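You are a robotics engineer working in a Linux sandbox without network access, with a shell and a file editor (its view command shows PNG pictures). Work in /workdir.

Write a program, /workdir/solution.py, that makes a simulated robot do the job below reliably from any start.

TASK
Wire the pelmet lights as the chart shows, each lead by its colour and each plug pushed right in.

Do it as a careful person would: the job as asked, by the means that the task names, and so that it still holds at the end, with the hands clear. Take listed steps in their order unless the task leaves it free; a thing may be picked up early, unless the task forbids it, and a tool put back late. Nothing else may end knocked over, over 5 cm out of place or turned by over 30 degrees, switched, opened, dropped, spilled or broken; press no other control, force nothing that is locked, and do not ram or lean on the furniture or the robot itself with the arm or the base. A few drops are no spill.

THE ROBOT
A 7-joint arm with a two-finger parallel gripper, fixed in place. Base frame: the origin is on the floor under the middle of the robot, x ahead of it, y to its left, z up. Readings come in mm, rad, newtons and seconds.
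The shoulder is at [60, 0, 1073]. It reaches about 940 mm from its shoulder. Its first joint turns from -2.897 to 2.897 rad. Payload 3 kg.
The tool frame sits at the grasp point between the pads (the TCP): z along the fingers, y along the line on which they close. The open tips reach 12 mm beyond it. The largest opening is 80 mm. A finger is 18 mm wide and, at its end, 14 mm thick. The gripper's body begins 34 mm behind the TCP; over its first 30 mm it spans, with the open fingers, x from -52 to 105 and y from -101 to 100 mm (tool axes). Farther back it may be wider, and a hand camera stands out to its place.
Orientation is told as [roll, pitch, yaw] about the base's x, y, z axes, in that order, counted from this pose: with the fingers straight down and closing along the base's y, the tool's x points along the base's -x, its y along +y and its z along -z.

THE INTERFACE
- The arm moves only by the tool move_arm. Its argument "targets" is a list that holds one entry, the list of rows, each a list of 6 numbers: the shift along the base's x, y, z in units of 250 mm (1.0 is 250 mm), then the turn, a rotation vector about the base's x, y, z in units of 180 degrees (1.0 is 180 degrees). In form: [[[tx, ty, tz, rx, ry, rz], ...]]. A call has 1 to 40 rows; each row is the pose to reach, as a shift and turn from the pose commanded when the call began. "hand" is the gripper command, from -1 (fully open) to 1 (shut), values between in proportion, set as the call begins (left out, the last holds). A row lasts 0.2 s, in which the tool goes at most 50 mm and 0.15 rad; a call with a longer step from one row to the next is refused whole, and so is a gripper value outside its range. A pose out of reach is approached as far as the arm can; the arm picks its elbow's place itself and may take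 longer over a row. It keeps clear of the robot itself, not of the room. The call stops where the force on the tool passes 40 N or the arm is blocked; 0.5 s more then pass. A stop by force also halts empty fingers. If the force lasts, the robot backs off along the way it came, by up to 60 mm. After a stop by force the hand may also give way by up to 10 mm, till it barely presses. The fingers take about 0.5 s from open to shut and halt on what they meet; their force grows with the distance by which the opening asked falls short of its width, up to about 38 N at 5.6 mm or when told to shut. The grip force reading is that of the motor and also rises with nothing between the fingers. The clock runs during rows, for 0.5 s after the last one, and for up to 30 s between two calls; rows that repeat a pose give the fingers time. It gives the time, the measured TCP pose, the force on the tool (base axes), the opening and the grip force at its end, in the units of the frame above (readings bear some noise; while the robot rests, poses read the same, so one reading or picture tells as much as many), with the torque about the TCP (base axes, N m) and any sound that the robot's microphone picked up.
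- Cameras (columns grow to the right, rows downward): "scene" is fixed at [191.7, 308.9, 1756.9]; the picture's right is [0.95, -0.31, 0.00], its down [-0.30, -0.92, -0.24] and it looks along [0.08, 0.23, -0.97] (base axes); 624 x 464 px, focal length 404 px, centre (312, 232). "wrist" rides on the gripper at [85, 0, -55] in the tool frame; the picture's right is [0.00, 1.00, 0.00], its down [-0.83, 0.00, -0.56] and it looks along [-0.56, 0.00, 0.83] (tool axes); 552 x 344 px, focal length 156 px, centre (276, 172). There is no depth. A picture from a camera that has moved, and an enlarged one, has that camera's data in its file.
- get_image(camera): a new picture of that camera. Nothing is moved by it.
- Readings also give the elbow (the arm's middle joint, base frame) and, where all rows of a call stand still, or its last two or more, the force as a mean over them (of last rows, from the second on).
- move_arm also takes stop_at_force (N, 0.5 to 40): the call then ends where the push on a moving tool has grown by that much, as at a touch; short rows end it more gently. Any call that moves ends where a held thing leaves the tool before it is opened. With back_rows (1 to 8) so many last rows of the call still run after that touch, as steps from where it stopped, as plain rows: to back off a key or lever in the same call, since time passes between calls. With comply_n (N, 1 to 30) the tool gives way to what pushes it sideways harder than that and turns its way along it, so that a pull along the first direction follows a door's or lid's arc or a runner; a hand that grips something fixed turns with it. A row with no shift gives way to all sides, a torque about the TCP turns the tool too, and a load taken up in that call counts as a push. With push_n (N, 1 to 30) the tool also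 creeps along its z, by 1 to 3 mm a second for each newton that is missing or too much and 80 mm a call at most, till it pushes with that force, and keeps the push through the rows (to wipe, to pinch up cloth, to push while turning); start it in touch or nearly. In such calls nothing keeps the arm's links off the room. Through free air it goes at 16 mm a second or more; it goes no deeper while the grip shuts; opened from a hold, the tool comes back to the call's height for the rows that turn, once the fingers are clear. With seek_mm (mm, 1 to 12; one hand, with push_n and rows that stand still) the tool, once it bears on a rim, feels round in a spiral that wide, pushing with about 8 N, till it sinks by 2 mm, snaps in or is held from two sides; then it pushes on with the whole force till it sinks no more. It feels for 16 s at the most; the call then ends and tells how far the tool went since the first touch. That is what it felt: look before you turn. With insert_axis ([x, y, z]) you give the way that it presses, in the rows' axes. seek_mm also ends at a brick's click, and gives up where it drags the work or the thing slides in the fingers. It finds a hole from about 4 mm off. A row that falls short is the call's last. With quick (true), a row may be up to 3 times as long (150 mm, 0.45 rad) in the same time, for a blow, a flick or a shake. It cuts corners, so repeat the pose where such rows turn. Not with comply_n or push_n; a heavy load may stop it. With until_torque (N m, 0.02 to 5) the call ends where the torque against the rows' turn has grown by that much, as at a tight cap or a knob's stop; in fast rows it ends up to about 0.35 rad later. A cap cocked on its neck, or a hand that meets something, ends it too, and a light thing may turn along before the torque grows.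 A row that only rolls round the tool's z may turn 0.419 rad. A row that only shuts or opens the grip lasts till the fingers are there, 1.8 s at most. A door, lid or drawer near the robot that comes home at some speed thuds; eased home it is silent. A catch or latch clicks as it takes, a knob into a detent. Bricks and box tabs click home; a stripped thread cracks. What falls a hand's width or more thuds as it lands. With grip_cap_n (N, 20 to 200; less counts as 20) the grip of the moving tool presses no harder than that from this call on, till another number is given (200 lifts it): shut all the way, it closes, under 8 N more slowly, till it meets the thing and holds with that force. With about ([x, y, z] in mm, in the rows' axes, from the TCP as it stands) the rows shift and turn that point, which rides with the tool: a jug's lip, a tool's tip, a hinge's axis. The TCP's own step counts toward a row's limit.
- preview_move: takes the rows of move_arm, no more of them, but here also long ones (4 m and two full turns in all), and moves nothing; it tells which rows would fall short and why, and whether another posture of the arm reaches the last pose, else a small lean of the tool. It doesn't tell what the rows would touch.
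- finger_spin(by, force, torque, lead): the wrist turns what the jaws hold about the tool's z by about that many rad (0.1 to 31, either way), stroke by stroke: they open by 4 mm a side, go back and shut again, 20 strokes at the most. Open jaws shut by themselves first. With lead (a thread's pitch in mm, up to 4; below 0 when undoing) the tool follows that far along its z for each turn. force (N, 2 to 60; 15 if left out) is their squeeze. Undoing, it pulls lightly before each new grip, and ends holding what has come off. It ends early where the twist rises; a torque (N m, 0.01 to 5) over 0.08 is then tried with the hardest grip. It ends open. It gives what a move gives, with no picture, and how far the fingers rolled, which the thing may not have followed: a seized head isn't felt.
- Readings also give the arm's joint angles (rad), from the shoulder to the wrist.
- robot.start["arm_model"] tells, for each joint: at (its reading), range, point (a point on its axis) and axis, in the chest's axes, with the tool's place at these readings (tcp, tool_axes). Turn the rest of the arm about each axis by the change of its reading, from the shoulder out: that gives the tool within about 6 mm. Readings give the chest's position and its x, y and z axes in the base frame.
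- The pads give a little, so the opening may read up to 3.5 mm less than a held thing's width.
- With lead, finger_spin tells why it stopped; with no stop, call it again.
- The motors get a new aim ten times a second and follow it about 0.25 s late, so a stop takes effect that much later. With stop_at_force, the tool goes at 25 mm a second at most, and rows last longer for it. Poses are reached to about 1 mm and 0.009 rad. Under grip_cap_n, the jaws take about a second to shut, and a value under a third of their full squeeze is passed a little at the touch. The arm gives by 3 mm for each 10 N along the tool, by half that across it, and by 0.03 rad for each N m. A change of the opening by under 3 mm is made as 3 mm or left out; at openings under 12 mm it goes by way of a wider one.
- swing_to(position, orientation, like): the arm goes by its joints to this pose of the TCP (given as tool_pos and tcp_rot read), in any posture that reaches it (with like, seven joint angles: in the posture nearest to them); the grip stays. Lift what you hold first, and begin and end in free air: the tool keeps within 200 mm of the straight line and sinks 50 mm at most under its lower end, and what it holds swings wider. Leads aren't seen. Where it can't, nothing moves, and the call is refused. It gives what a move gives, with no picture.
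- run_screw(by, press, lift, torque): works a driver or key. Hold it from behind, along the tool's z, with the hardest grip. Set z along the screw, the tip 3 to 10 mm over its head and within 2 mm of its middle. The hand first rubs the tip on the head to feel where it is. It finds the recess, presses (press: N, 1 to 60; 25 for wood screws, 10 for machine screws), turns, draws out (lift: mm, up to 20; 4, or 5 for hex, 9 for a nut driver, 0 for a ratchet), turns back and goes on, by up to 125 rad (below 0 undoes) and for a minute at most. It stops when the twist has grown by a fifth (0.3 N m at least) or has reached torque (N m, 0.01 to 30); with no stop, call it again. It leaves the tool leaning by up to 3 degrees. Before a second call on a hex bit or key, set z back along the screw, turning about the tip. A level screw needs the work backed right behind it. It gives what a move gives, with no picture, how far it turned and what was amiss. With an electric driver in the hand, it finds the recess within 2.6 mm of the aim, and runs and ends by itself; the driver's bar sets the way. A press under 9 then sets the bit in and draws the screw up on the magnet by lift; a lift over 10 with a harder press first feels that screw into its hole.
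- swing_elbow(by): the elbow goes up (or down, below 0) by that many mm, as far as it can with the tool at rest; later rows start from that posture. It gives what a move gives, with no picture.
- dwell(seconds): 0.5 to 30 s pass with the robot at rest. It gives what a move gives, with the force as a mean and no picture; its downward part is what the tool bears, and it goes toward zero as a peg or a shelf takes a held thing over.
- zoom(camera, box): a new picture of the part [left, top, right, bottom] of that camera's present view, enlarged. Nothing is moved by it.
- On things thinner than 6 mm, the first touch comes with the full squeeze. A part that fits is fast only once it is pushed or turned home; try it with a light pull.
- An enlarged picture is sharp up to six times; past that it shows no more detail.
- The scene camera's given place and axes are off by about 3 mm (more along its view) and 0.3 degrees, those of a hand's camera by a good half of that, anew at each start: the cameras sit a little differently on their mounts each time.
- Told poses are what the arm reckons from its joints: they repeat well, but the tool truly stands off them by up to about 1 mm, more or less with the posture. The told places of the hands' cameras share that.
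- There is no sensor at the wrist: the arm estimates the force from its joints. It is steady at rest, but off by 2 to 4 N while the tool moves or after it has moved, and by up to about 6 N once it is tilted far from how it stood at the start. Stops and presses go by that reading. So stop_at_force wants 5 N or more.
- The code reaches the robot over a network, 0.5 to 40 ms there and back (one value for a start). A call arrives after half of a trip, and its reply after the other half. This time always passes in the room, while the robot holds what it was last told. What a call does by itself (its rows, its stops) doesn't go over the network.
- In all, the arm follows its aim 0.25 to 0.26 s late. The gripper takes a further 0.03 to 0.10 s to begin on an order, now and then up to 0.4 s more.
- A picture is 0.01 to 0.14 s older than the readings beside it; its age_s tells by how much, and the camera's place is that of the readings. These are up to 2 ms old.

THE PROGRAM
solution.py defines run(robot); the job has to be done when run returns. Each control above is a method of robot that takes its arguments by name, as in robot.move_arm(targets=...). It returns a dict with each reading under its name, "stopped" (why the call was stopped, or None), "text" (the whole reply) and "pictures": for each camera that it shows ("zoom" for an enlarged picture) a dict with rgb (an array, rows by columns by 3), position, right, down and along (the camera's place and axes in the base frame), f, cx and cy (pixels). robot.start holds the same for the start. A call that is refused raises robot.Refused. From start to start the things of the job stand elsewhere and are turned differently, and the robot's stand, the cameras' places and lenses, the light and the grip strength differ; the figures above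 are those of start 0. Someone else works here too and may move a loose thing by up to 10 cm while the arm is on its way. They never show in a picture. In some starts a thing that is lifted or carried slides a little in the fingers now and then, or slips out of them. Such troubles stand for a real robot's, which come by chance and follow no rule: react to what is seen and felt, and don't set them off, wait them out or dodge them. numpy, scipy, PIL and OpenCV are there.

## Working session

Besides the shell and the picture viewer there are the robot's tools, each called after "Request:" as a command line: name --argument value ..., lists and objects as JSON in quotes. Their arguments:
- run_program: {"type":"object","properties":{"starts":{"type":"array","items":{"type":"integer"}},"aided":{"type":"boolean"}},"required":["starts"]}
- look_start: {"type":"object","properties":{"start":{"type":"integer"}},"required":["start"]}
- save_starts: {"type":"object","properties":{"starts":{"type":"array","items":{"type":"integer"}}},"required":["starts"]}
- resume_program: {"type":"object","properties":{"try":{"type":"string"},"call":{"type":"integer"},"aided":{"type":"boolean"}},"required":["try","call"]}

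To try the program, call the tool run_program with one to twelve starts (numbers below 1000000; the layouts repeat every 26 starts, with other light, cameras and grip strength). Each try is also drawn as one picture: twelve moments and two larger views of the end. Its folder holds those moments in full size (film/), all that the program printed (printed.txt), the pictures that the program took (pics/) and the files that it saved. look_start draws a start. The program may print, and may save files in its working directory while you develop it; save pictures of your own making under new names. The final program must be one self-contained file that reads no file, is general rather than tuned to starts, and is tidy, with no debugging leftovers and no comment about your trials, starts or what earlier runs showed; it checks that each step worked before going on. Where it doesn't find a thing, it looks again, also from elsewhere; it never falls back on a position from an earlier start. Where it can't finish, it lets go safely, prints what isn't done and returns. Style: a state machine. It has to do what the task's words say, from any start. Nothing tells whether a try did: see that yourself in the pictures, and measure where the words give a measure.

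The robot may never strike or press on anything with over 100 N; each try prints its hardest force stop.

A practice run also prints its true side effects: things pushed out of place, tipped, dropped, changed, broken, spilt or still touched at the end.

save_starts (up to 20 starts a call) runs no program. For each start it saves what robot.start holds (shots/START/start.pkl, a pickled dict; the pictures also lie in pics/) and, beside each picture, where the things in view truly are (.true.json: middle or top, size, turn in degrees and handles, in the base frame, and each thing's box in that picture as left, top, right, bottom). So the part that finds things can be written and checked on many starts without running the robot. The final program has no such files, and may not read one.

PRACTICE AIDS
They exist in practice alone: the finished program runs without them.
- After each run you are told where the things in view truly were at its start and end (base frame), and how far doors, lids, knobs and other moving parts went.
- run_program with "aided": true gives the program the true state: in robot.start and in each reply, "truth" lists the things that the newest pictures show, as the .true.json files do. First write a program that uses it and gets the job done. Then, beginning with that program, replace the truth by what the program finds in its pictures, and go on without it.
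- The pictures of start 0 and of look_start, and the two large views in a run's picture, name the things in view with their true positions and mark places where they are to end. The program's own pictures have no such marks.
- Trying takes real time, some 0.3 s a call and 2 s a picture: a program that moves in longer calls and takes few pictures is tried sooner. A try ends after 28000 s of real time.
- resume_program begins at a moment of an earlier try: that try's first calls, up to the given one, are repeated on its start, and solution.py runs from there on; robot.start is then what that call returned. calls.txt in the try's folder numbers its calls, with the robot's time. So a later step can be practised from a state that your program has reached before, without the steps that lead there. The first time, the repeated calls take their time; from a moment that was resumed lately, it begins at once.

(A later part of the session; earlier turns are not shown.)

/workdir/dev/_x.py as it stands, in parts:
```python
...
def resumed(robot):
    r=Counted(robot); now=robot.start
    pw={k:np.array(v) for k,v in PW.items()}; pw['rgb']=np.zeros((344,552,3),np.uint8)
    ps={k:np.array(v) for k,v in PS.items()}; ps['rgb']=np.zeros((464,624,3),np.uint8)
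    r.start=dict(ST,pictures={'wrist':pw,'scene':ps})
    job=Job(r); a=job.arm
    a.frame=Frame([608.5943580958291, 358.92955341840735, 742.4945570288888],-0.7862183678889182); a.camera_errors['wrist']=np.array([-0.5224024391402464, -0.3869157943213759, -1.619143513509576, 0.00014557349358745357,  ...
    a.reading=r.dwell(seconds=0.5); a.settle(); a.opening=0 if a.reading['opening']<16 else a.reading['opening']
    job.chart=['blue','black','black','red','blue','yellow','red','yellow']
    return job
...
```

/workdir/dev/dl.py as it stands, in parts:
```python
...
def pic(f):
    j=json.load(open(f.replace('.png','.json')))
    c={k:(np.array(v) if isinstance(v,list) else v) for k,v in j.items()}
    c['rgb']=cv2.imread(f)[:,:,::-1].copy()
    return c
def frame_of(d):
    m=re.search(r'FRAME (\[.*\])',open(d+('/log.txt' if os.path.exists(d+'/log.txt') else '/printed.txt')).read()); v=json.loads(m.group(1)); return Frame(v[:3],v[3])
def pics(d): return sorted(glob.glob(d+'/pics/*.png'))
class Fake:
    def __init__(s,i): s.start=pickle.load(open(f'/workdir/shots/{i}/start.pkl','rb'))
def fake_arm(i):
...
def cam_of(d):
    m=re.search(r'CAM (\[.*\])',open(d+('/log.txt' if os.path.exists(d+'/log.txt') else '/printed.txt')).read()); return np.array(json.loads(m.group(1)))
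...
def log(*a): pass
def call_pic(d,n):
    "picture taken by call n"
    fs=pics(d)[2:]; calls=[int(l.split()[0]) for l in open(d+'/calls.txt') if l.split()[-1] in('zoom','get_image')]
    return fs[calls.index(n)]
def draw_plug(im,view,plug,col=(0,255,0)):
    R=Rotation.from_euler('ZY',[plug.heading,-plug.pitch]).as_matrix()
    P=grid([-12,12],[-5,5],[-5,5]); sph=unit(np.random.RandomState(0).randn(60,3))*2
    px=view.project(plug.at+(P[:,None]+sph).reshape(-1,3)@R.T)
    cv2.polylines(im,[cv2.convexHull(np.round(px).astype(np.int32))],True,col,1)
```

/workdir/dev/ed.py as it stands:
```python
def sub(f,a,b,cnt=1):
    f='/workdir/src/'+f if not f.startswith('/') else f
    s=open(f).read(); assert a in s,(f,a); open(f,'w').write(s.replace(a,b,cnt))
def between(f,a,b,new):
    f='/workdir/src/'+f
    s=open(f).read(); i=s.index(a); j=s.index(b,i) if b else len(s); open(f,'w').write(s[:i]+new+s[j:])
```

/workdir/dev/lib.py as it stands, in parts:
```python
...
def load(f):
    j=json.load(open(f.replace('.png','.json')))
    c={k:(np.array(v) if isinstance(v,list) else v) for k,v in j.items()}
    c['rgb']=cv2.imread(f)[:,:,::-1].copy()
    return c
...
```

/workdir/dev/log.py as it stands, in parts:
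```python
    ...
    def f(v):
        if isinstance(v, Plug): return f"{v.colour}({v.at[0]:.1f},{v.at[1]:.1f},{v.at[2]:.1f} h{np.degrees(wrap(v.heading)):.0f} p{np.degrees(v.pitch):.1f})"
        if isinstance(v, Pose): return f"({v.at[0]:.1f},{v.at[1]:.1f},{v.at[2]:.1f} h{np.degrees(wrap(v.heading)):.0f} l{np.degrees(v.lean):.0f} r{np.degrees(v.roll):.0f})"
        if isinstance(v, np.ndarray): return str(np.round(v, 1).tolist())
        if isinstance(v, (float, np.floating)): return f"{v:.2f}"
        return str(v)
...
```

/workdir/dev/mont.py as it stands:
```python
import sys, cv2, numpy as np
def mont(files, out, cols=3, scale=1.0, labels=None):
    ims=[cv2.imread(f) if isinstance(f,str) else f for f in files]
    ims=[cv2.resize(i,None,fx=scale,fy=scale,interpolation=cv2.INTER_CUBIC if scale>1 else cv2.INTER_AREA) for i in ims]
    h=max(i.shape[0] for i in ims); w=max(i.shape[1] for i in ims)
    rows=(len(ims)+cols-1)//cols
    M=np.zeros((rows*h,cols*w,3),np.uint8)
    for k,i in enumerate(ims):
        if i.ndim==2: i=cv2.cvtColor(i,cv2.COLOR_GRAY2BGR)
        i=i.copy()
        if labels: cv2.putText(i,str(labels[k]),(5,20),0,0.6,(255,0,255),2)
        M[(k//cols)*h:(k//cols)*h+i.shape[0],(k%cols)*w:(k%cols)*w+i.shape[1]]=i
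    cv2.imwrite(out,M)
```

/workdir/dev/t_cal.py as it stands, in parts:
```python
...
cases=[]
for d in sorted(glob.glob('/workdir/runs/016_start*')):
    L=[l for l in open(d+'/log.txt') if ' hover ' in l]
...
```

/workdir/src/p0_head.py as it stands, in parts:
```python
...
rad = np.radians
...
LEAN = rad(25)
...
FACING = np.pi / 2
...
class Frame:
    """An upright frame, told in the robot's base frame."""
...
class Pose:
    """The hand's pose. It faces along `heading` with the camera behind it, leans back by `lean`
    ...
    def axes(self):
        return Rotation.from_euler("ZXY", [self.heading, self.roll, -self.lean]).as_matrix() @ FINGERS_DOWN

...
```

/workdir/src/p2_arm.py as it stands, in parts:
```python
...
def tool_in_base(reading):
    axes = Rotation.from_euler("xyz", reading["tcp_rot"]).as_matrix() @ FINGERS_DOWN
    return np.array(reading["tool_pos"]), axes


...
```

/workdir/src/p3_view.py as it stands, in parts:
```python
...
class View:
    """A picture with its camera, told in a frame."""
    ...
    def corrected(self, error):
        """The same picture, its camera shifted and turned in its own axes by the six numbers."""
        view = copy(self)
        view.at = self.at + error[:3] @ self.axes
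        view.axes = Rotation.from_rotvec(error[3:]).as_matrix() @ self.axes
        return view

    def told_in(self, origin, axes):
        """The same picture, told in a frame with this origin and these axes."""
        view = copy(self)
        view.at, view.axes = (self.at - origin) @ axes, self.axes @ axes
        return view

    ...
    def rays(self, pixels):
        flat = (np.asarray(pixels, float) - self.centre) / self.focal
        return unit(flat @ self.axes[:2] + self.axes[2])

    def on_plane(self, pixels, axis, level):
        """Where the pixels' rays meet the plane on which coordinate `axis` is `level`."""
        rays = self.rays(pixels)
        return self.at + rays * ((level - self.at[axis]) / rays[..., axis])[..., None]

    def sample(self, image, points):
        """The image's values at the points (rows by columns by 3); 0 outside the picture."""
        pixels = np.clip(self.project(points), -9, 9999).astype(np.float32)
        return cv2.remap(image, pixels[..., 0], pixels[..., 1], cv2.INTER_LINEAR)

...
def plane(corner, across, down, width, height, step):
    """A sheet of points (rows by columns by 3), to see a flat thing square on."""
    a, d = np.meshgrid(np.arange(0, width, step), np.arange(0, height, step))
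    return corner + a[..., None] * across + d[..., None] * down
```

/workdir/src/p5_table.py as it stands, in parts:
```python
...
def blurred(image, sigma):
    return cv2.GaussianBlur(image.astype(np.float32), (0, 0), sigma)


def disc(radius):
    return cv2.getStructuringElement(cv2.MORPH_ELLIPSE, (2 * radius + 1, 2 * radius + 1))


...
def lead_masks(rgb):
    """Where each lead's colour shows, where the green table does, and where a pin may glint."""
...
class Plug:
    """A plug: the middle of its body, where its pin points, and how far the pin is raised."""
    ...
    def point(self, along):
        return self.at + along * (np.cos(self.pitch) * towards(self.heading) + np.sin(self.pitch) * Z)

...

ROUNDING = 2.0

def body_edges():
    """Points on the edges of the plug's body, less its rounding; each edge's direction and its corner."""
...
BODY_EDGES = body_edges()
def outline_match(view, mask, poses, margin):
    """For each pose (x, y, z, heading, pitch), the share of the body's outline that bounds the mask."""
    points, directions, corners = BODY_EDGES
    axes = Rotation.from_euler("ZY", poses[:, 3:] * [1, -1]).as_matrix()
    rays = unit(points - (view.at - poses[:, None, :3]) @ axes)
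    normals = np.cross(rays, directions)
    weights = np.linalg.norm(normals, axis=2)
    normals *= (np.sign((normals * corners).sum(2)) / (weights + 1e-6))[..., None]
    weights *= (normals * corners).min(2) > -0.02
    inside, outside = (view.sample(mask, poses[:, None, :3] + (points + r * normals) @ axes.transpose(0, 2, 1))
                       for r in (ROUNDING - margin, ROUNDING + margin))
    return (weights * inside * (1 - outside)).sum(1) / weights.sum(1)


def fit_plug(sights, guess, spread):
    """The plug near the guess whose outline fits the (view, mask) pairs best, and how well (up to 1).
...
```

View /workdir/dev/m0.png

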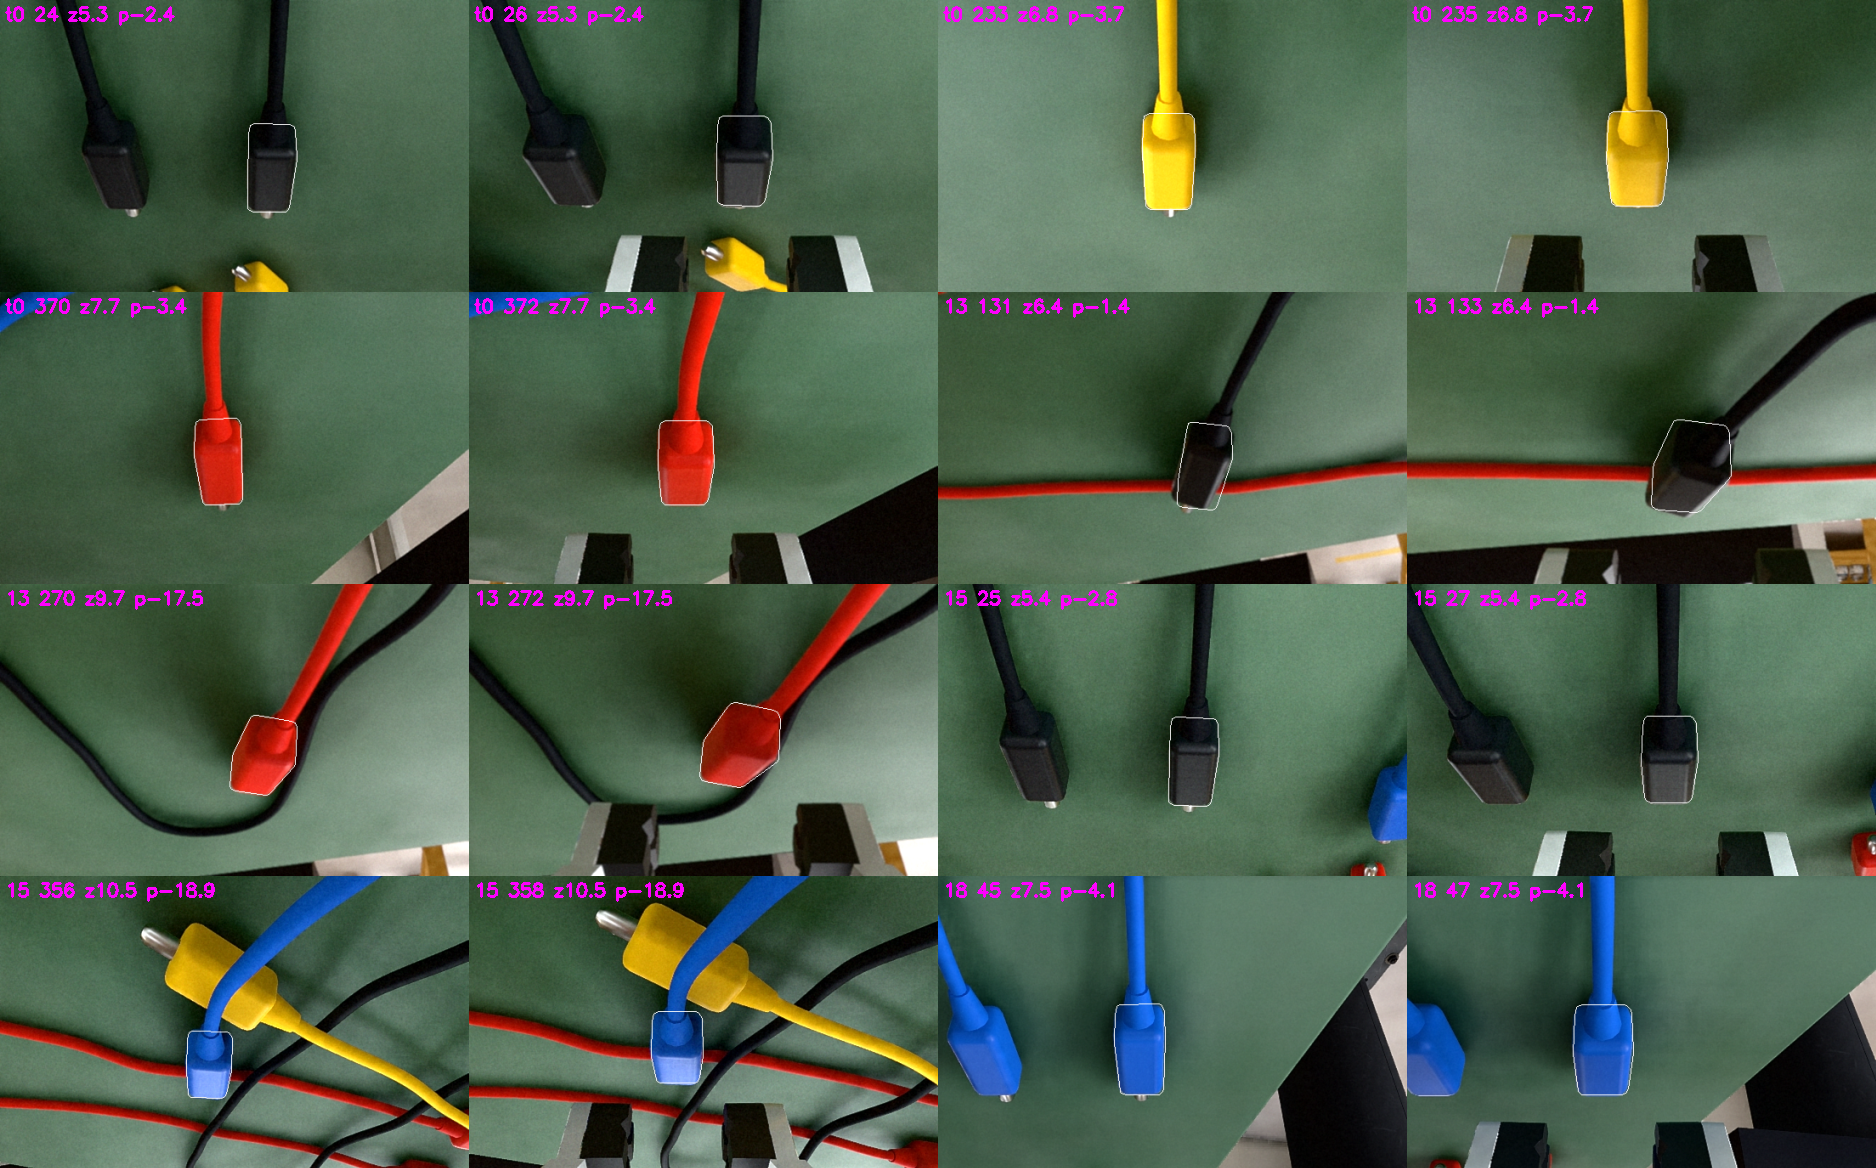

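```bash
cd /workdir; cat > dev/t_cal2.py <<'EOF'
exec(open('/workdir/dev/dl.py').read())
cases=pickle.load(open('/workdir/dev/hovers.pkl','rb'))
flat=[c for c in cases if -6.5<c[4][4]<-1 and c[4][5]>0.87 and c[3]!='black'][:9]
S=[]
for d,a,b,c,v in flat:
    F=frame_of(d);E=cam_of(d); vs=[View(pic(call_pic(d,n)),F).corrected(E) for n in (a,b)]
    S.append(([(V,lead_masks(V.rgb)[c]) for V in vs],Plug(c,np.array(v[:3]),rad(v[3]),rad(v[4]))))
d='/workdir/runs/016_start15'; F=frame_of(d);E=cam_of(d)
vs=[View(pic(call_pic(d,n)),F).corrected(E) for n in (356,358)]
side=[(V,lead_masks(V.rgb)['yellow']) for V in vs]
g=vs[0].on_plane(np.array([255.,115]),2,8)
sp=max((fit_plug(side,Plug('yellow',g,rad(h),0),(2,2,2,rad(6),rad(3))) for h in (150,165,180,195)),key=lambda f:f[1])[0]
V=View(pic(call_pic(d,173)),F).corrected(E); hand=[(V,lead_masks(V.rgb)['blue'])]
def fine(s,p): return np.mean([outline_match(V,blurred(m,0.8),np.r_[p.at,p.heading,p.pitch][None],0.35)[0] for V,m in s])
for L,R,W in ((14,2,7),(13.5,2,7),(13,2,7),(14,3,7),(13.5,2.5,7),(13,2.5,7),(13,3,7),(12.5,2.5,7),(13,2.5,7.2)):
    SHOULDER,ROUNDING,PLUG_HALF_WIDTH=L,R,W; BODY_EDGES=body_edges()
    fits=[fit_plug(s,p,(1,1,1,rad(2),rad(3)))[0] for s,p in S]
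    q=fit_plug(side,sp,(1,1,1,rad(2),rad(3)))[0]
    h=fit_plug(hand,Plug('blue',np.array([23.5,-39+5.7,36.5]),FACING,0),(0,1,1,0,rad(3)))[0]
    print(L,R,W,'pitch',np.round(np.degrees([p.pitch for p in fits]),1),'z',np.round(np.mean([p.at[2] for p in fits]),1),'fine %.3f'%np.mean([fine(s,p) for (s,_),p in zip(S,fits)]),'side %.3f z%.1f'%(fine(side,q),q.at[2]),'hand %.1f %.3f'%(np.degrees(h.pitch),fine(hand,h)))
EOF
python3 dev/t_cal2.py
```

```text
14 2 7 pitch [-5.8 -4.8 -3.9 -3.9 -3.6 -1.2 -6.4 -5.  -5.6] z 7.4 fine 0.691 side 0.584 z7.7 hand 2.2 0.721
13.5 2 7 pitch [-3.5 -2.4 -1.9 -1.8 -2.   1.5 -3.4  0.6 -4.1] z 7.4 fine 0.694 side 0.482 z9.6 hand 3.0 0.751
13 2 7 pitch [-0.2 -0.4  0.6  0.3 -0.1  4.4 -0.7  2.1 -2.4] z 7.5 fine 0.685 side 0.359 z10.6 hand 4.0 0.762
14 3 7 pitch [-2.1 -0.7  0.  -0.3 -0.7  1.8 -3.4 -0.  -2.4] z 8.4 fine 0.676 side 0.659 z10.4 hand 4.8 0.845
13.5 2.5 7 pitch [-1.2 -1.   0.3 -0.  -0.4  2.7 -2.8  1.5 -2.2] z 8.1 fine 0.697 side 0.572 z10.9 hand 4.5 0.804
13 2.5 7 pitch [ 2.5  1.5  2.8  1.9  1.6  6.5  0.7  2.4 -0.5] z 8.3 fine 0.678 side 0.423 z12.4 hand 5.5 0.804
13 3 7 pitch [3.7 3.9 3.8 3.6 3.8 7.6 3.3 2.4 2.7] z 9.1 fine 0.643 side 0.494 z13.5 hand 7.1 0.839
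12.5 2.5 7 pitch [ 6.   4.4  5.9  4.   3.8 10.4  4.6  2.4  2.4] z 8.4 fine 0.652 side 0.344 z13.4 hand 7.1 0.809
13 2.5 7.2 pitch [ 3.4  1.4  2.9  2.1  0.8  5.6  2.7  1.9 -0. ] z 7.0 fine 0.700 side 0.342 z10.9 hand 4.3 0.712
```

```bash
cd /workdir; cat > dev/t_h2.py <<'EOF'
exec(open('/workdir/dev/dl.py').read())
ROUNDING=3.0; BODY_EDGES=body_edges()
ims=[];lb=[]
for d in sorted(glob.glob('/workdir/runs/016_start*')):
    F=frame_of(d);E=cam_of(d); i=int(d.split('start')[-1]); S=pickle.load(open(f'/workdir/shots/{i}/start.pkl','rb'))
    at0,ax0=tool_in_base(S); v0=View(S['pictures']['wrist'],Frame()).told_in(at0,ax0)
    L=open(d+'/log.txt').read().splitlines()
    for n,l in enumerate(L):
        m=re.match(r'\[(\d+)\] held',l)
        if not m: continue
        c=int(m[1]); vs=[]
        for k in (c-2,c):
            v=View(pic(call_pic(d,k)),F); R=v.axes.T@np.linalg.inv(v0.axes.T); at=v.at-R@v0.at
            vs.append(v.corrected(E).told_in(at,R@Pose(0,0.0,LEAN).axes.T))
        px=plane(np.zeros(3),X,Y,552,344,1.0)[...,:2]
        white=np.maximum(vs[0].rgb.min(2),vs[1].sample(vs[1].rgb.min(2),vs[0].at+100*vs[0].rays(px))).astype(np.float32)
        white=blurred(white,1)
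        mask=white<np.maximum(0.5*cv2.dilate(white,disc(8)),0.3*np.percentile(white,85))
        fits=[fit_plug([(vs[0],mask)],Plug('',np.array([5,0,-8.3]),0.0,rad(p)),(0,1,1.5,0,rad(4))) for p in (0,15)]
        p,match=max(fits,key=lambda f:f[1])
        tr=L[n-1].split('truth')[-1]; pr=[x for x in L[n+1:n+4] if 'pressed' in x][:1]
        print(d[-2:],c,np.round(p.at,1),'p%.1f'%np.degrees(p.pitch),'tip%.1f'%p.point(24)[2],'m%.2f'%match,'| true',tr,re.search(r'pitch \S+ tip \S+',l)[0],pr[0][13:] if pr else '')
        im=np.repeat((~mask)[...,None]*np.uint8(200),3,2).copy(); draw_plug(im,vs[0],p,(0,0,255)); ims.append(im[:,130:420]); lb.append(f'{d[-2:]} {c}')
mont(ims,'/workdir/dev/m0.png',11,0.58,labels=lb)
EOF
python3 dev/t_h2.py
```

```text
t0 44 [ 5.   1.4 -9.4] p3.4 tip-8.0 m0.59 | true  [1.6, 0.4, -9.9] pitch 17.46 tip -4.70 22 True [0.2, 12.9, 0.8]
t0 92 [ 5.   1.4 -9. ] p6.4 tip-6.3 m0.57 | true  [7.1, 0.3, -10.9] pitch -0.44 tip -7.68 22 False [0.4, 3.0, -0.8]
t0 100 [ 5.   1.4 -8.9] p3.0 tip-7.6 m0.59 | true  [6.1, 0.4, -10.8] pitch 0.44 tip -7.62  22 True [0.4, 8.0, 1.0]
t0 162 [ 5.   1.4 -8.2] p4.8 tip-6.2 m0.58 | true  [6.5, 0.3, -9.8] pitch 0.22 tip -6.66  22 False [0.2, 5.0, -0.9]
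t0 192 [ 5.   1.4 -8.2] p8.8 tip-4.5 m0.55 | true  [6.0, 0.5, -10.2] pitch 3.53 tip -5.42  22 False [0.3, 3.5, -0.4]
t0 253 [ 5.   1.4 -9.2] p-1.0 tip-9.6 m0.63 | true  [6.3, -0.5, -12.3] pitch -3.75 tip -9.32  22 False [0.4, 3.0, -0.5]
t0 260 [  5.    1.4 -10.6] p2.6 tip-9.5 m0.59 | true  [5.2, 0.1, -12.4] pitch 17.46 tip -6.00  22 True [0.3, 8.9, 2.7]
t0 289 [ 5.   1.4 -9.4] p3.2 tip-8.1 m0.59 | true  [5.8, 0.2, -11.3] pitch 17.46 tip -4.90  22 True [0.2, 8.7, 1.4]
t0 357 [ 5.   1.2 -8.4] p4.0 tip-6.7 m0.59 | true  [7.9, -0.1, -10.3] pitch -2.42 tip -7.37  22 True [0.1, 5.8, -0.5]
t0 384 [ 5.   1.4 -8.9] p2.2 tip-8.0 m0.60 | true  [4.5, -0.2, -10.4] pitch 0.00 tip -7.60  22 False [0.5, 6.5, -0.7]
13 45 [ 5.   0.  -9.5] p2.2 tip-8.6 m0.43 | true  [4.4, 0.1, -10.3] pitch -3.09 tip -9.59 22 True [0.4, 11.3, -0.7]
13 73 [  5.    0.  -11.8] p5.6 tip-9.4 m0.67 | true  [5.6, 0.7, -12.7] pitch 17.46 tip -6.90 22 True [0.7, 10.1, 1.9]
13 152 [ 5.   0.  -9.6] p5.0 tip-7.5 m0.59 | true  [2.6, 1.0, -9.8] pitch -1.98 tip -8.58  22 True [0.7, 11.5, -0.4]
13 192 [ 5.   0.2 -9.5] p17.0 tip-2.5 m0.42 | true  [-1.0, 0.9, -6.7] pitch 1.10 tip -5.69  22 True [0.7, 15.7, -0.7]
13 256 [  5.    0.  -10.4] p4.4 tip-8.6 m0.59 | true  [4.4, 1.3, -10.7] pitch 0.00 tip -9.20  22 False [1.1, 7.9, -0.8]
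13 308 [ 5.   0.  -9.9] p4.6 tip-8.0 m0.59 | true  [1.9, 1.2, -10.0] pitch -1.32 tip -9.25  22 True [0.8, 12.9, -1.4]
13 369 [ 5.  -0.1 -9.4] p5.4 tip-7.2 m0.54 | true  [3.5, 0.1, -9.5] pitch -0.88 tip -8.27  22 True [0.6, 11.0, -0.3]
13 412 [  5.    0.2 -11.2] p8.6 tip-7.6 m0.56 | true  [2.6, 1.1, -8.8] pitch -5.30 tip -10.42  22 True [0.6, 12.5, -0.3]
15 44 [ 5.  -1.2 -8.8] p6.6 tip-6.0 m0.48 | true  [2.3, -0.1, -11.2] pitch 0.66 tip -7.27 22 True [-1.3, 11.9, -1.1]
15 91 [ 5.  -1.2 -8.8] p3.8 tip-7.2 m0.49 | true  [2.3, -0.2, -10.6] pitch -1.76 tip -8.64 22 False [-1.3, 7.6, -1.2]
15 173 [ 5.  -1.2 -9.9] p7.6 tip-6.7 m0.65 | true  [5.2, 0.3, -11.9] pitch -3.31 tip -9.13  22 False [-1.3, 3.9, -1.2]
15 181 [  5.   -1.2 -10.2] p5.4 tip-8.0 m0.67 | true  [5.1, 0.7, -12.6] pitch -6.85 tip -10.91  22 False [1.4, -0.1, 3.1]
15 188 [  5.   -1.2 -10.2] p5.4 tip-8.0 m0.67 | true  [4.9, 0.6, -12.1] pitch -5.52 tip -10.16  22 False [-1.3, 3.2, -1.9]
15 196 [  5.   -1.2 -10.2] p5.8 tip-7.8 m0.67 | true  [5.3, -0.2, -12.6] pitch -4.19 tip -10.20  22 False [0.4, 0.2, 3.6]
15 236 [  5.   -1.2 -10.7] p17.0 tip-3.7 m0.70 | true  [3.9, 0.2, -12.2] pitch 3.31 tip -7.37  22 True [-1.3, 11.2, -0.5]
15 393 [ 5.  -1.1 -9.4] p10.8 tip-4.9 m0.53 | true  [6.3, 0.7, -11.0] pitch -4.85 tip -8.63  22 False [-1.5, 1.6, -1.5]
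15 400 [ 5.  -1.2 -8.4] p2.4 tip-7.4 m0.51 | true  [6.8, 0.6, -10.9] pitch -6.40 tip -9.13  22 False [0.4, -1.5, 3.2]
15 407 [ 5.  -1.2 -8.4] p2.6 tip-7.3 m0.50 | true  [6.1, -0.1, -10.2] pitch -5.08 tip -8.57  22 False [-1.3, 1.5, -1.8]
15 414 [ 5.  -1.2 -8.5] p2.6 tip-7.4 m0.50 | true  [5.6, 0.4, -10.3] pitch -2.20 tip -8.02  22 False [1.3, -1.4, 4.5]
15 446 [ 5.  -1.4 -9.7] p8.4 tip-6.2 m0.65 | true  [5.2, 0.0, -11.6] pitch -3.97 tip -8.86  22 False [-1.3, 4.0, -1.1]
15 454 [  5.   -1.2 -10.2] p5.8 tip-7.8 m0.67 | true  [4.4, -0.1, -11.9] pitch -3.53 tip -9.88  22 False [1.5, 0.4, 3.4]
15 461 [  5.   -1.2 -10.2] p5.8 tip-7.8 m0.67 | true  [4.4, 0.4, -11.9] pitch -6.63 tip -10.67  22 False [-1.3, 3.9, -1.8]
15 469 [  5.   -1.2 -10.2] p5.8 tip-7.8 m0.67 | true  [3.7, 0.2, -11.3] pitch -3.31 tip -9.63  22 False [2.3, 0.7, 3.5]
18 65 [  5.   -1.5 -10.7] p12.2 tip-5.6 m0.45 | true  [5.7, 0.1, -10.1] pitch -0.66 tip -8.63 22 True [-0.8, 9.4, -1.0]
18 94 [  5.   -1.6 -10.5] p13.8 tip-4.8 m0.43 | true  [3.6, 0.1, -9.3] pitch 0.22 tip -8.26 22 True [-0.7, 12.9, -0.5]
18 127 [  5.   -1.5 -10.7] p12.2 tip-5.6 m0.44 | true  [3.6, 0.5, -9.9] pitch -1.32 tip -9.15  22 True [-0.7, 12.4, -0.6]
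18 155 [  5.   -1.5 -11.3] p7.8 tip-8.0 m0.65 | true  [0.5, 0.5, -10.5] pitch 1.76 tip -9.56  22 True [-0.4, 14.0, -0.9]
18 272 [ 5.  -1.5 -9.3] p30.4 tip2.9 m0.41 | true  [7.1, 0.4, -7.9] pitch 17.46 tip 3.00  22 False [1.3, 1.2, -1.1]
18 279 [ 5.  -1.5 -9.3] p29.6 tip2.6 m0.38 | true  [6.8, 0.0, -8.7] pitch 17.46 tip 3.00  22 False [-0.9, 2.7, 4.4]
18 286 [ 5.  -1.5 -6.5] p12.4 tip-1.3 m0.32 | true  [7.0, -0.0, -7.9] pitch 5.96 tip -3.26  22 False [-0.7, 2.8, -2.2]
18 293 [ 5.  -1.4 -6.5] p12.4 tip-1.3 m0.36 | true  [6.4, 0.0, -7.6] pitch 7.51 tip -2.66  22 False [0.8, 0.6, 3.5]
18 331 [  5.   -1.6 -10.7] p13.6 tip-5.1 m0.43 | true  [4.8, 0.7, -10.2] pitch -0.88 tip -8.77  22 True [-0.4, 11.6, -0.4]
18 359 [  5.   -0.7 -10.8] p21.2 tip-2.1 m0.44 | true  [1.9, 1.4, -8.6] pitch -0.44 tip -7.68  22 True [0.1, 9.8, -2.3]
18 420 [  5.   -1.5 -10.7] p9.2 tip-6.9 m0.64 | true  [7.8, 0.6, -12.0] pitch 1.32 tip -8.85  22 True [-0.5, 8.7, -0.2]
18 449 [  5.   -1.5 -10.6] p13.6 tip-4.9 m0.48 | true  [-0.2, 0.4, -8.5] pitch -0.22 tip -8.54  22 False [-0.6, 12.6, -1.2]
```

View /workdir/dev/m0.png

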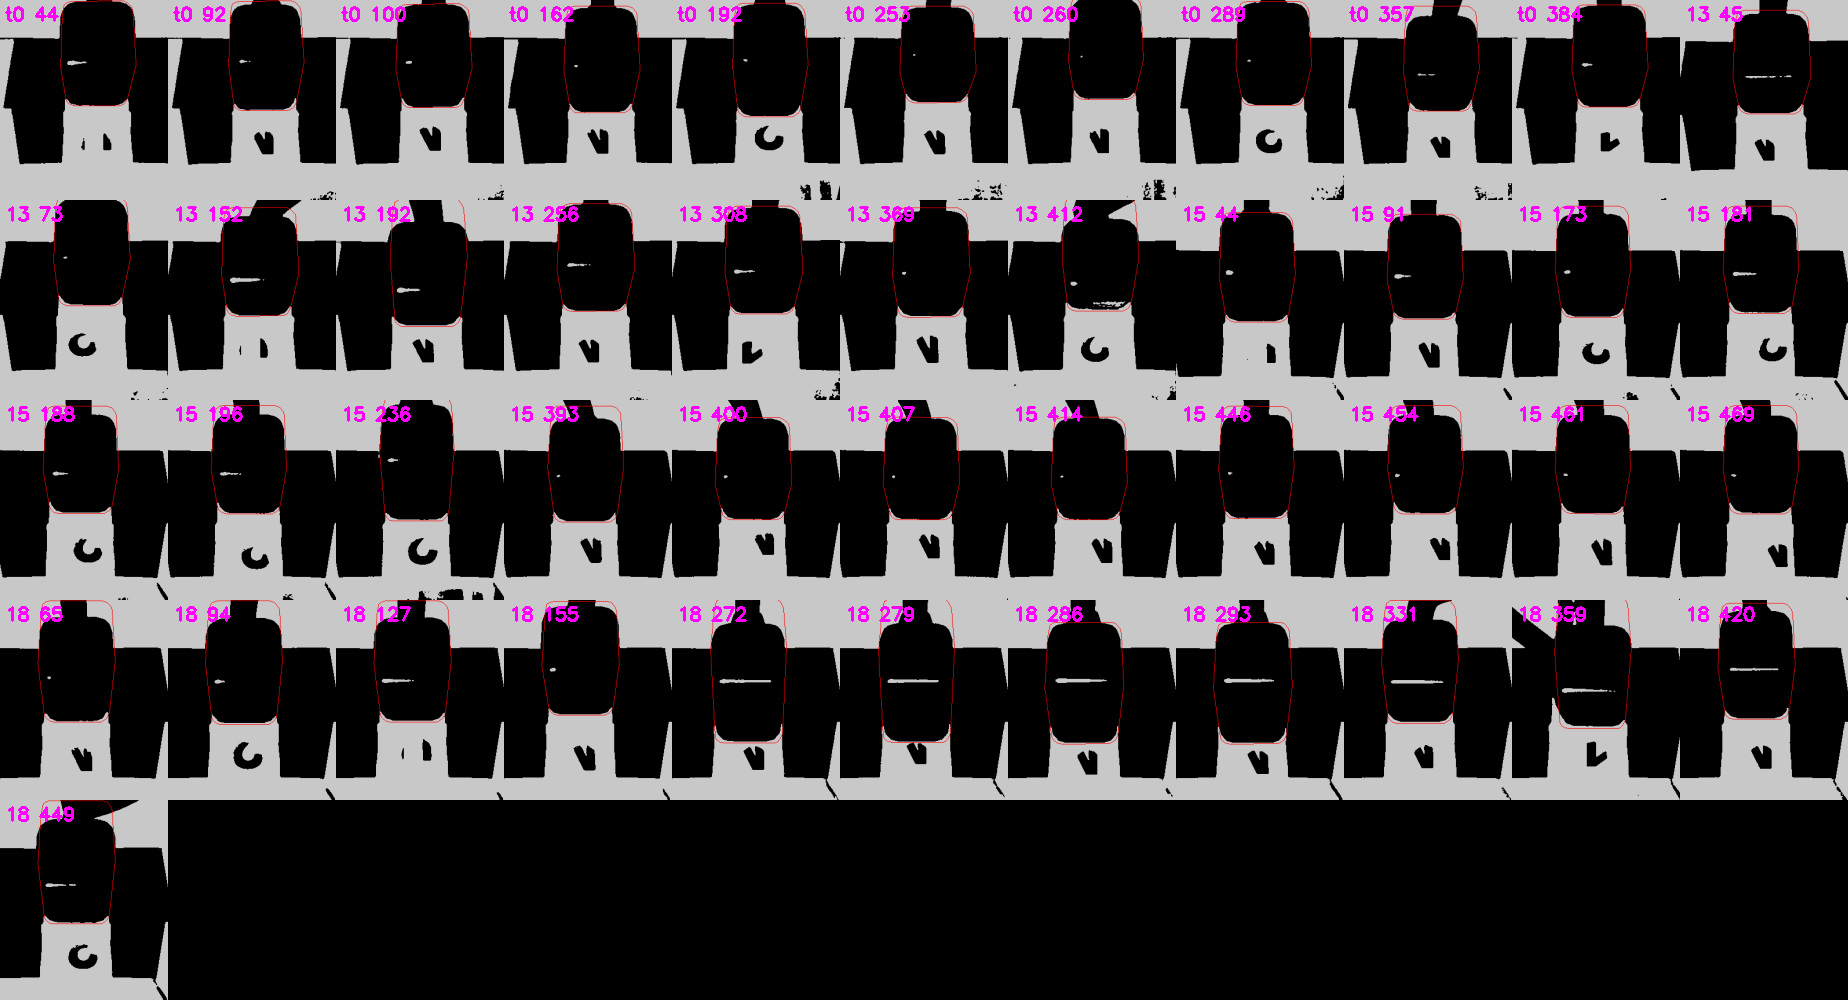

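```bash
cd /workdir; cat > /tmp/e.py <<'EOF'
exec(open('/workdir/dev/ed.py').read())
sub('p5_table.py','ROUNDING = 2.0','ROUNDING = 3.0')
sub('p5_table.py','''    inside, outside = (view.sample(mask, poses[:, None, :3] + (points + r * normals) @ axes.transpose(0, 2, 1))
                       for r in (ROUNDING - margin, ROUNDING + margin))
    return (weights * inside * (1 - outside)).sum(1) / weights.sum(1)''','''    inside, outside = (view.sample(image, poses[:, None, :3] + (points + r * normals) @ axes.transpose(0, 2, 1))
                       for image, r in ((mask, ROUNDING - margin), (1 - mask, ROUNDING + margin)))
    return (weights * inside * outside).sum(1) / weights.sum(1)''')
EOF
python3 /tmp/e.py; sed -i 's/^ROUNDING=3.0; BODY_EDGES=body_edges()//' dev/t_h2.py; python3 dev/t_h2.py | cut -c1-110
```

```text
t0 44 [  5.    1.5 -11.5] p16.4 tip-4.7 m0.45 | true  [1.6, 0.4, -9.9] pitch 17.46 tip -4.70 22 True [0.2, 12.
t0 92 [  5.    1.4 -10.8] p18.2 tip-3.3 m0.43 | true  [7.1, 0.3, -10.9] pitch -0.44 tip -7.68 22 False [0.4, 3
t0 100 [  5.    1.4 -11.2] p16.6 tip-4.3 m0.44 | true  [6.1, 0.4, -10.8] pitch 0.44 tip -7.62  22 True [0.4, 8
t0 162 [ 5.   1.4 -8.2] p4.6 tip-6.2 m0.39 | true  [6.5, 0.3, -9.8] pitch 0.22 tip -6.66  22 False [0.2, 5.0, 
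t0 192 [  5.    1.4 -10. ] p21.6 tip-1.2 m0.42 | true  [6.0, 0.5, -10.2] pitch 3.53 tip -5.42  22 False [0.3, 
t0 253 [  5.    1.4 -11.8] p14.4 tip-5.9 m0.45 | true  [6.3, -0.5, -12.3] pitch -3.75 tip -9.32  22 False [0.4
t0 260 [  5.    1.4 -12.1] p12.2 tip-7.1 m0.46 | true  [5.2, 0.1, -12.4] pitch 17.46 tip -6.00  22 True [0.3, 
t0 289 [  5.    1.4 -11.4] p15.6 tip-4.9 m0.45 | true  [5.8, 0.2, -11.3] pitch 17.46 tip -4.90  22 True [0.2, 
t0 357 [ 5.   1.2 -7.4] p-1.6 tip-8.1 m0.43 | true  [7.9, -0.1, -10.3] pitch -2.42 tip -7.37  22 True [0.1, 5.
t0 384 [  5.    1.4 -11.2] p16.2 tip-4.5 m0.43 | true  [4.5, -0.2, -10.4] pitch 0.00 tip -7.60  22 False [0.5,
13 45 [ 5.   0.  -9.5] p2.2 tip-8.6 m0.43 | true  [4.4, 0.1, -10.3] pitch -3.09 tip -9.59 22 True [0.4, 11.3, 
13 73 [  5.   0. -13.] p13.4 tip-7.5 m0.53 | true  [5.6, 0.7, -12.7] pitch 17.46 tip -6.90 22 True [0.7, 10.1,
13 152 [ 5.   0.  -9.4] p4.4 tip-7.6 m0.49 | true  [2.6, 1.0, -9.8] pitch -1.98 tip -8.58  22 True [0.7, 11.5,
13 192 [ 5.   0.2 -7.2] p3.6 tip-5.7 m0.41 | true  [-1.0, 0.9, -6.7] pitch 1.10 tip -5.69  22 True [0.7, 15.7,
13 256 [  5.    0.  -11.2] p9.0 tip-7.4 m0.45 | true  [4.4, 1.3, -10.7] pitch 0.00 tip -9.20  22 False [1.1, 7
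13 308 [  5.   0. -12.] p18.2 tip-4.6 m0.43 | true  [1.9, 1.2, -10.0] pitch -1.32 tip -9.25  22 True [0.8, 12.
13 369 [ 5.   0.  -9.4] p4.6 tip-7.5 m0.49 | true  [3.5, 0.1, -9.5] pitch -0.88 tip -8.27  22 True [0.6, 11.0,
13 412 [  5.    0.1 -12.4] p16.2 tip-5.7 m0.39 | true  [2.6, 1.1, -8.8] pitch -5.30 tip -10.42  22 True [0.6, 
15 44 [ 5.  -1.2 -8.8] p6.6 tip-6.0 m0.48 | true  [2.3, -0.1, -11.2] pitch 0.66 tip -7.27 22 True [-1.3, 11.9,
15 91 [ 5.  -1.2 -8.8] p3.8 tip-7.2 m0.49 | true  [2.3, -0.2, -10.6] pitch -1.76 tip -8.64 22 False [-1.3, 7.6
15 173 [ 5.  -1.2 -9. ] p3.2 tip-7.7 m0.50 | true  [5.2, 0.3, -11.9] pitch -3.31 tip -9.13  22 False [-1.3, 3.
15 181 [ 5.  -1.2 -9.4] p0.4 tip-9.3 m0.52 | true  [5.1, 0.7, -12.6] pitch -6.85 tip -10.91  22 False [1.4, -0
15 188 [ 5.  -1.2 -9.4] p0.4 tip-9.3 m0.52 | true  [4.9, 0.6, -12.1] pitch -5.52 tip -10.16  22 False [-1.3, 3
15 196 [ 5.  -1.2 -9.4] p1.2 tip-8.9 m0.51 | true  [5.3, -0.2, -12.6] pitch -4.19 tip -10.20  22 False [0.4, 0
15 236 [  5.   -1.2 -10.8] p17.2 tip-3.7 m0.52 | true  [3.9, 0.2, -12.2] pitch 3.31 tip -7.37  22 True [-1.3, 
15 393 [ 5.  -1.2 -8.2] p3.6 tip-6.6 m0.50 | true  [6.3, 0.7, -11.0] pitch -4.85 tip -8.63  22 False [-1.5, 1.
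15 400 [ 5.  -1.2 -8.4] p2.4 tip-7.4 m0.51 | true  [6.8, 0.6, -10.9] pitch -6.40 tip -9.13  22 False [0.4, -1.
15 407 [ 5.  -1.2 -8.4] p2.6 tip-7.3 m0.50 | true  [6.1, -0.1, -10.2] pitch -5.08 tip -8.57  22 False [-1.3, 1
15 414 [ 5.  -1.2 -8.5] p2.6 tip-7.4 m0.50 | true  [5.6, 0.4, -10.3] pitch -2.20 tip -8.02  22 False [1.3, -1.
15 446 [ 5.  -1.4 -8.9] p3.4 tip-7.5 m0.50 | true  [5.2, 0.0, -11.6] pitch -3.97 tip -8.86  22 False [-1.3, 4.
15 454 [ 5.  -1.2 -9.3] p0.4 tip-9.1 m0.52 | true  [4.4, -0.1, -11.9] pitch -3.53 tip -9.88  22 False [1.5, 0.
15 461 [ 5.  -1.2 -9.3] p0.4 tip-9.1 m0.52 | true  [4.4, 0.4, -11.9] pitch -6.63 tip -10.67  22 False [-1.3, 3
15 469 [ 5.  -1.2 -9.3] p0.4 tip-9.1 m0.52 | true  [3.7, 0.2, -11.3] pitch -3.31 tip -9.63  22 False [2.3, 0.7
18 65 [ 5.  -1.5 -9.3] p3.6 tip-7.8 m0.50 | true  [5.7, 0.1, -10.1] pitch -0.66 tip -8.63 22 True [-0.8, 9.4, 
18 94 [ 5.  -1.6 -8.9] p4.6 tip-7.0 m0.49 | true  [3.6, 0.1, -9.3] pitch 0.22 tip -8.26 22 True [-0.7, 12.9, -
18 127 [ 5.  -1.5 -9.3] p3.2 tip-7.9 m0.50 | true  [3.6, 0.5, -9.9] pitch -1.32 tip -9.15  22 True [-0.7, 12.4
18 155 [  5.   -1.5 -11.1] p6.8 tip-8.2 m0.46 | true  [0.5, 0.5, -10.5] pitch 1.76 tip -9.56  22 True [-0.4, 1
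18 272 [ 5.  -1.5 -6.6] p11.6 tip-1.8 m0.35 | true  [7.1, 0.4, -7.9] pitch 17.46 tip 3.00  22 False [1.3, 1.2,
18 279 [ 5.  -1.5 -6.7] p11.0 tip-2.1 m0.28 | true  [6.8, 0.0, -8.7] pitch 17.46 tip 3.00  22 False [-0.9, 2.7
18 286 [ 5.  -1.5 -6.5] p12.4 tip-1.3 m0.32 | true  [7.0, -0.0, -7.9] pitch 5.96 tip -3.26  22 False [-0.7, 2.
18 293 [ 5.  -1.4 -6.5] p12.4 tip-1.3 m0.36 | true  [6.4, 0.0, -7.6] pitch 7.51 tip -2.66  22 False [0.8, 0.6,
18 331 [ 5.  -1.5 -9. ] p3.6 tip-7.5 m0.50 | true  [4.8, 0.7, -10.2] pitch -0.88 tip -8.77  22 True [-0.4, 11.
18 359 [ 5.  -0.4 -7.7] p1.0 tip-7.3 m0.33 | true  [1.9, 1.4, -8.6] pitch -0.44 tip -7.68  22 True [0.1, 9.8, 
18 420 [  5.   -1.5 -10. ] p4.4 tip-8.1 m0.49 | true  [7.8, 0.6, -12.0] pitch 1.32 tip -8.85  22 True [-0.5, 8
18 449 [  5.   -1.5 -11.3] p19.0 tip-3.5 m0.46 | true  [-0.2, 0.4, -8.5] pitch -0.22 tip -8.54  22 False [-0.6
```

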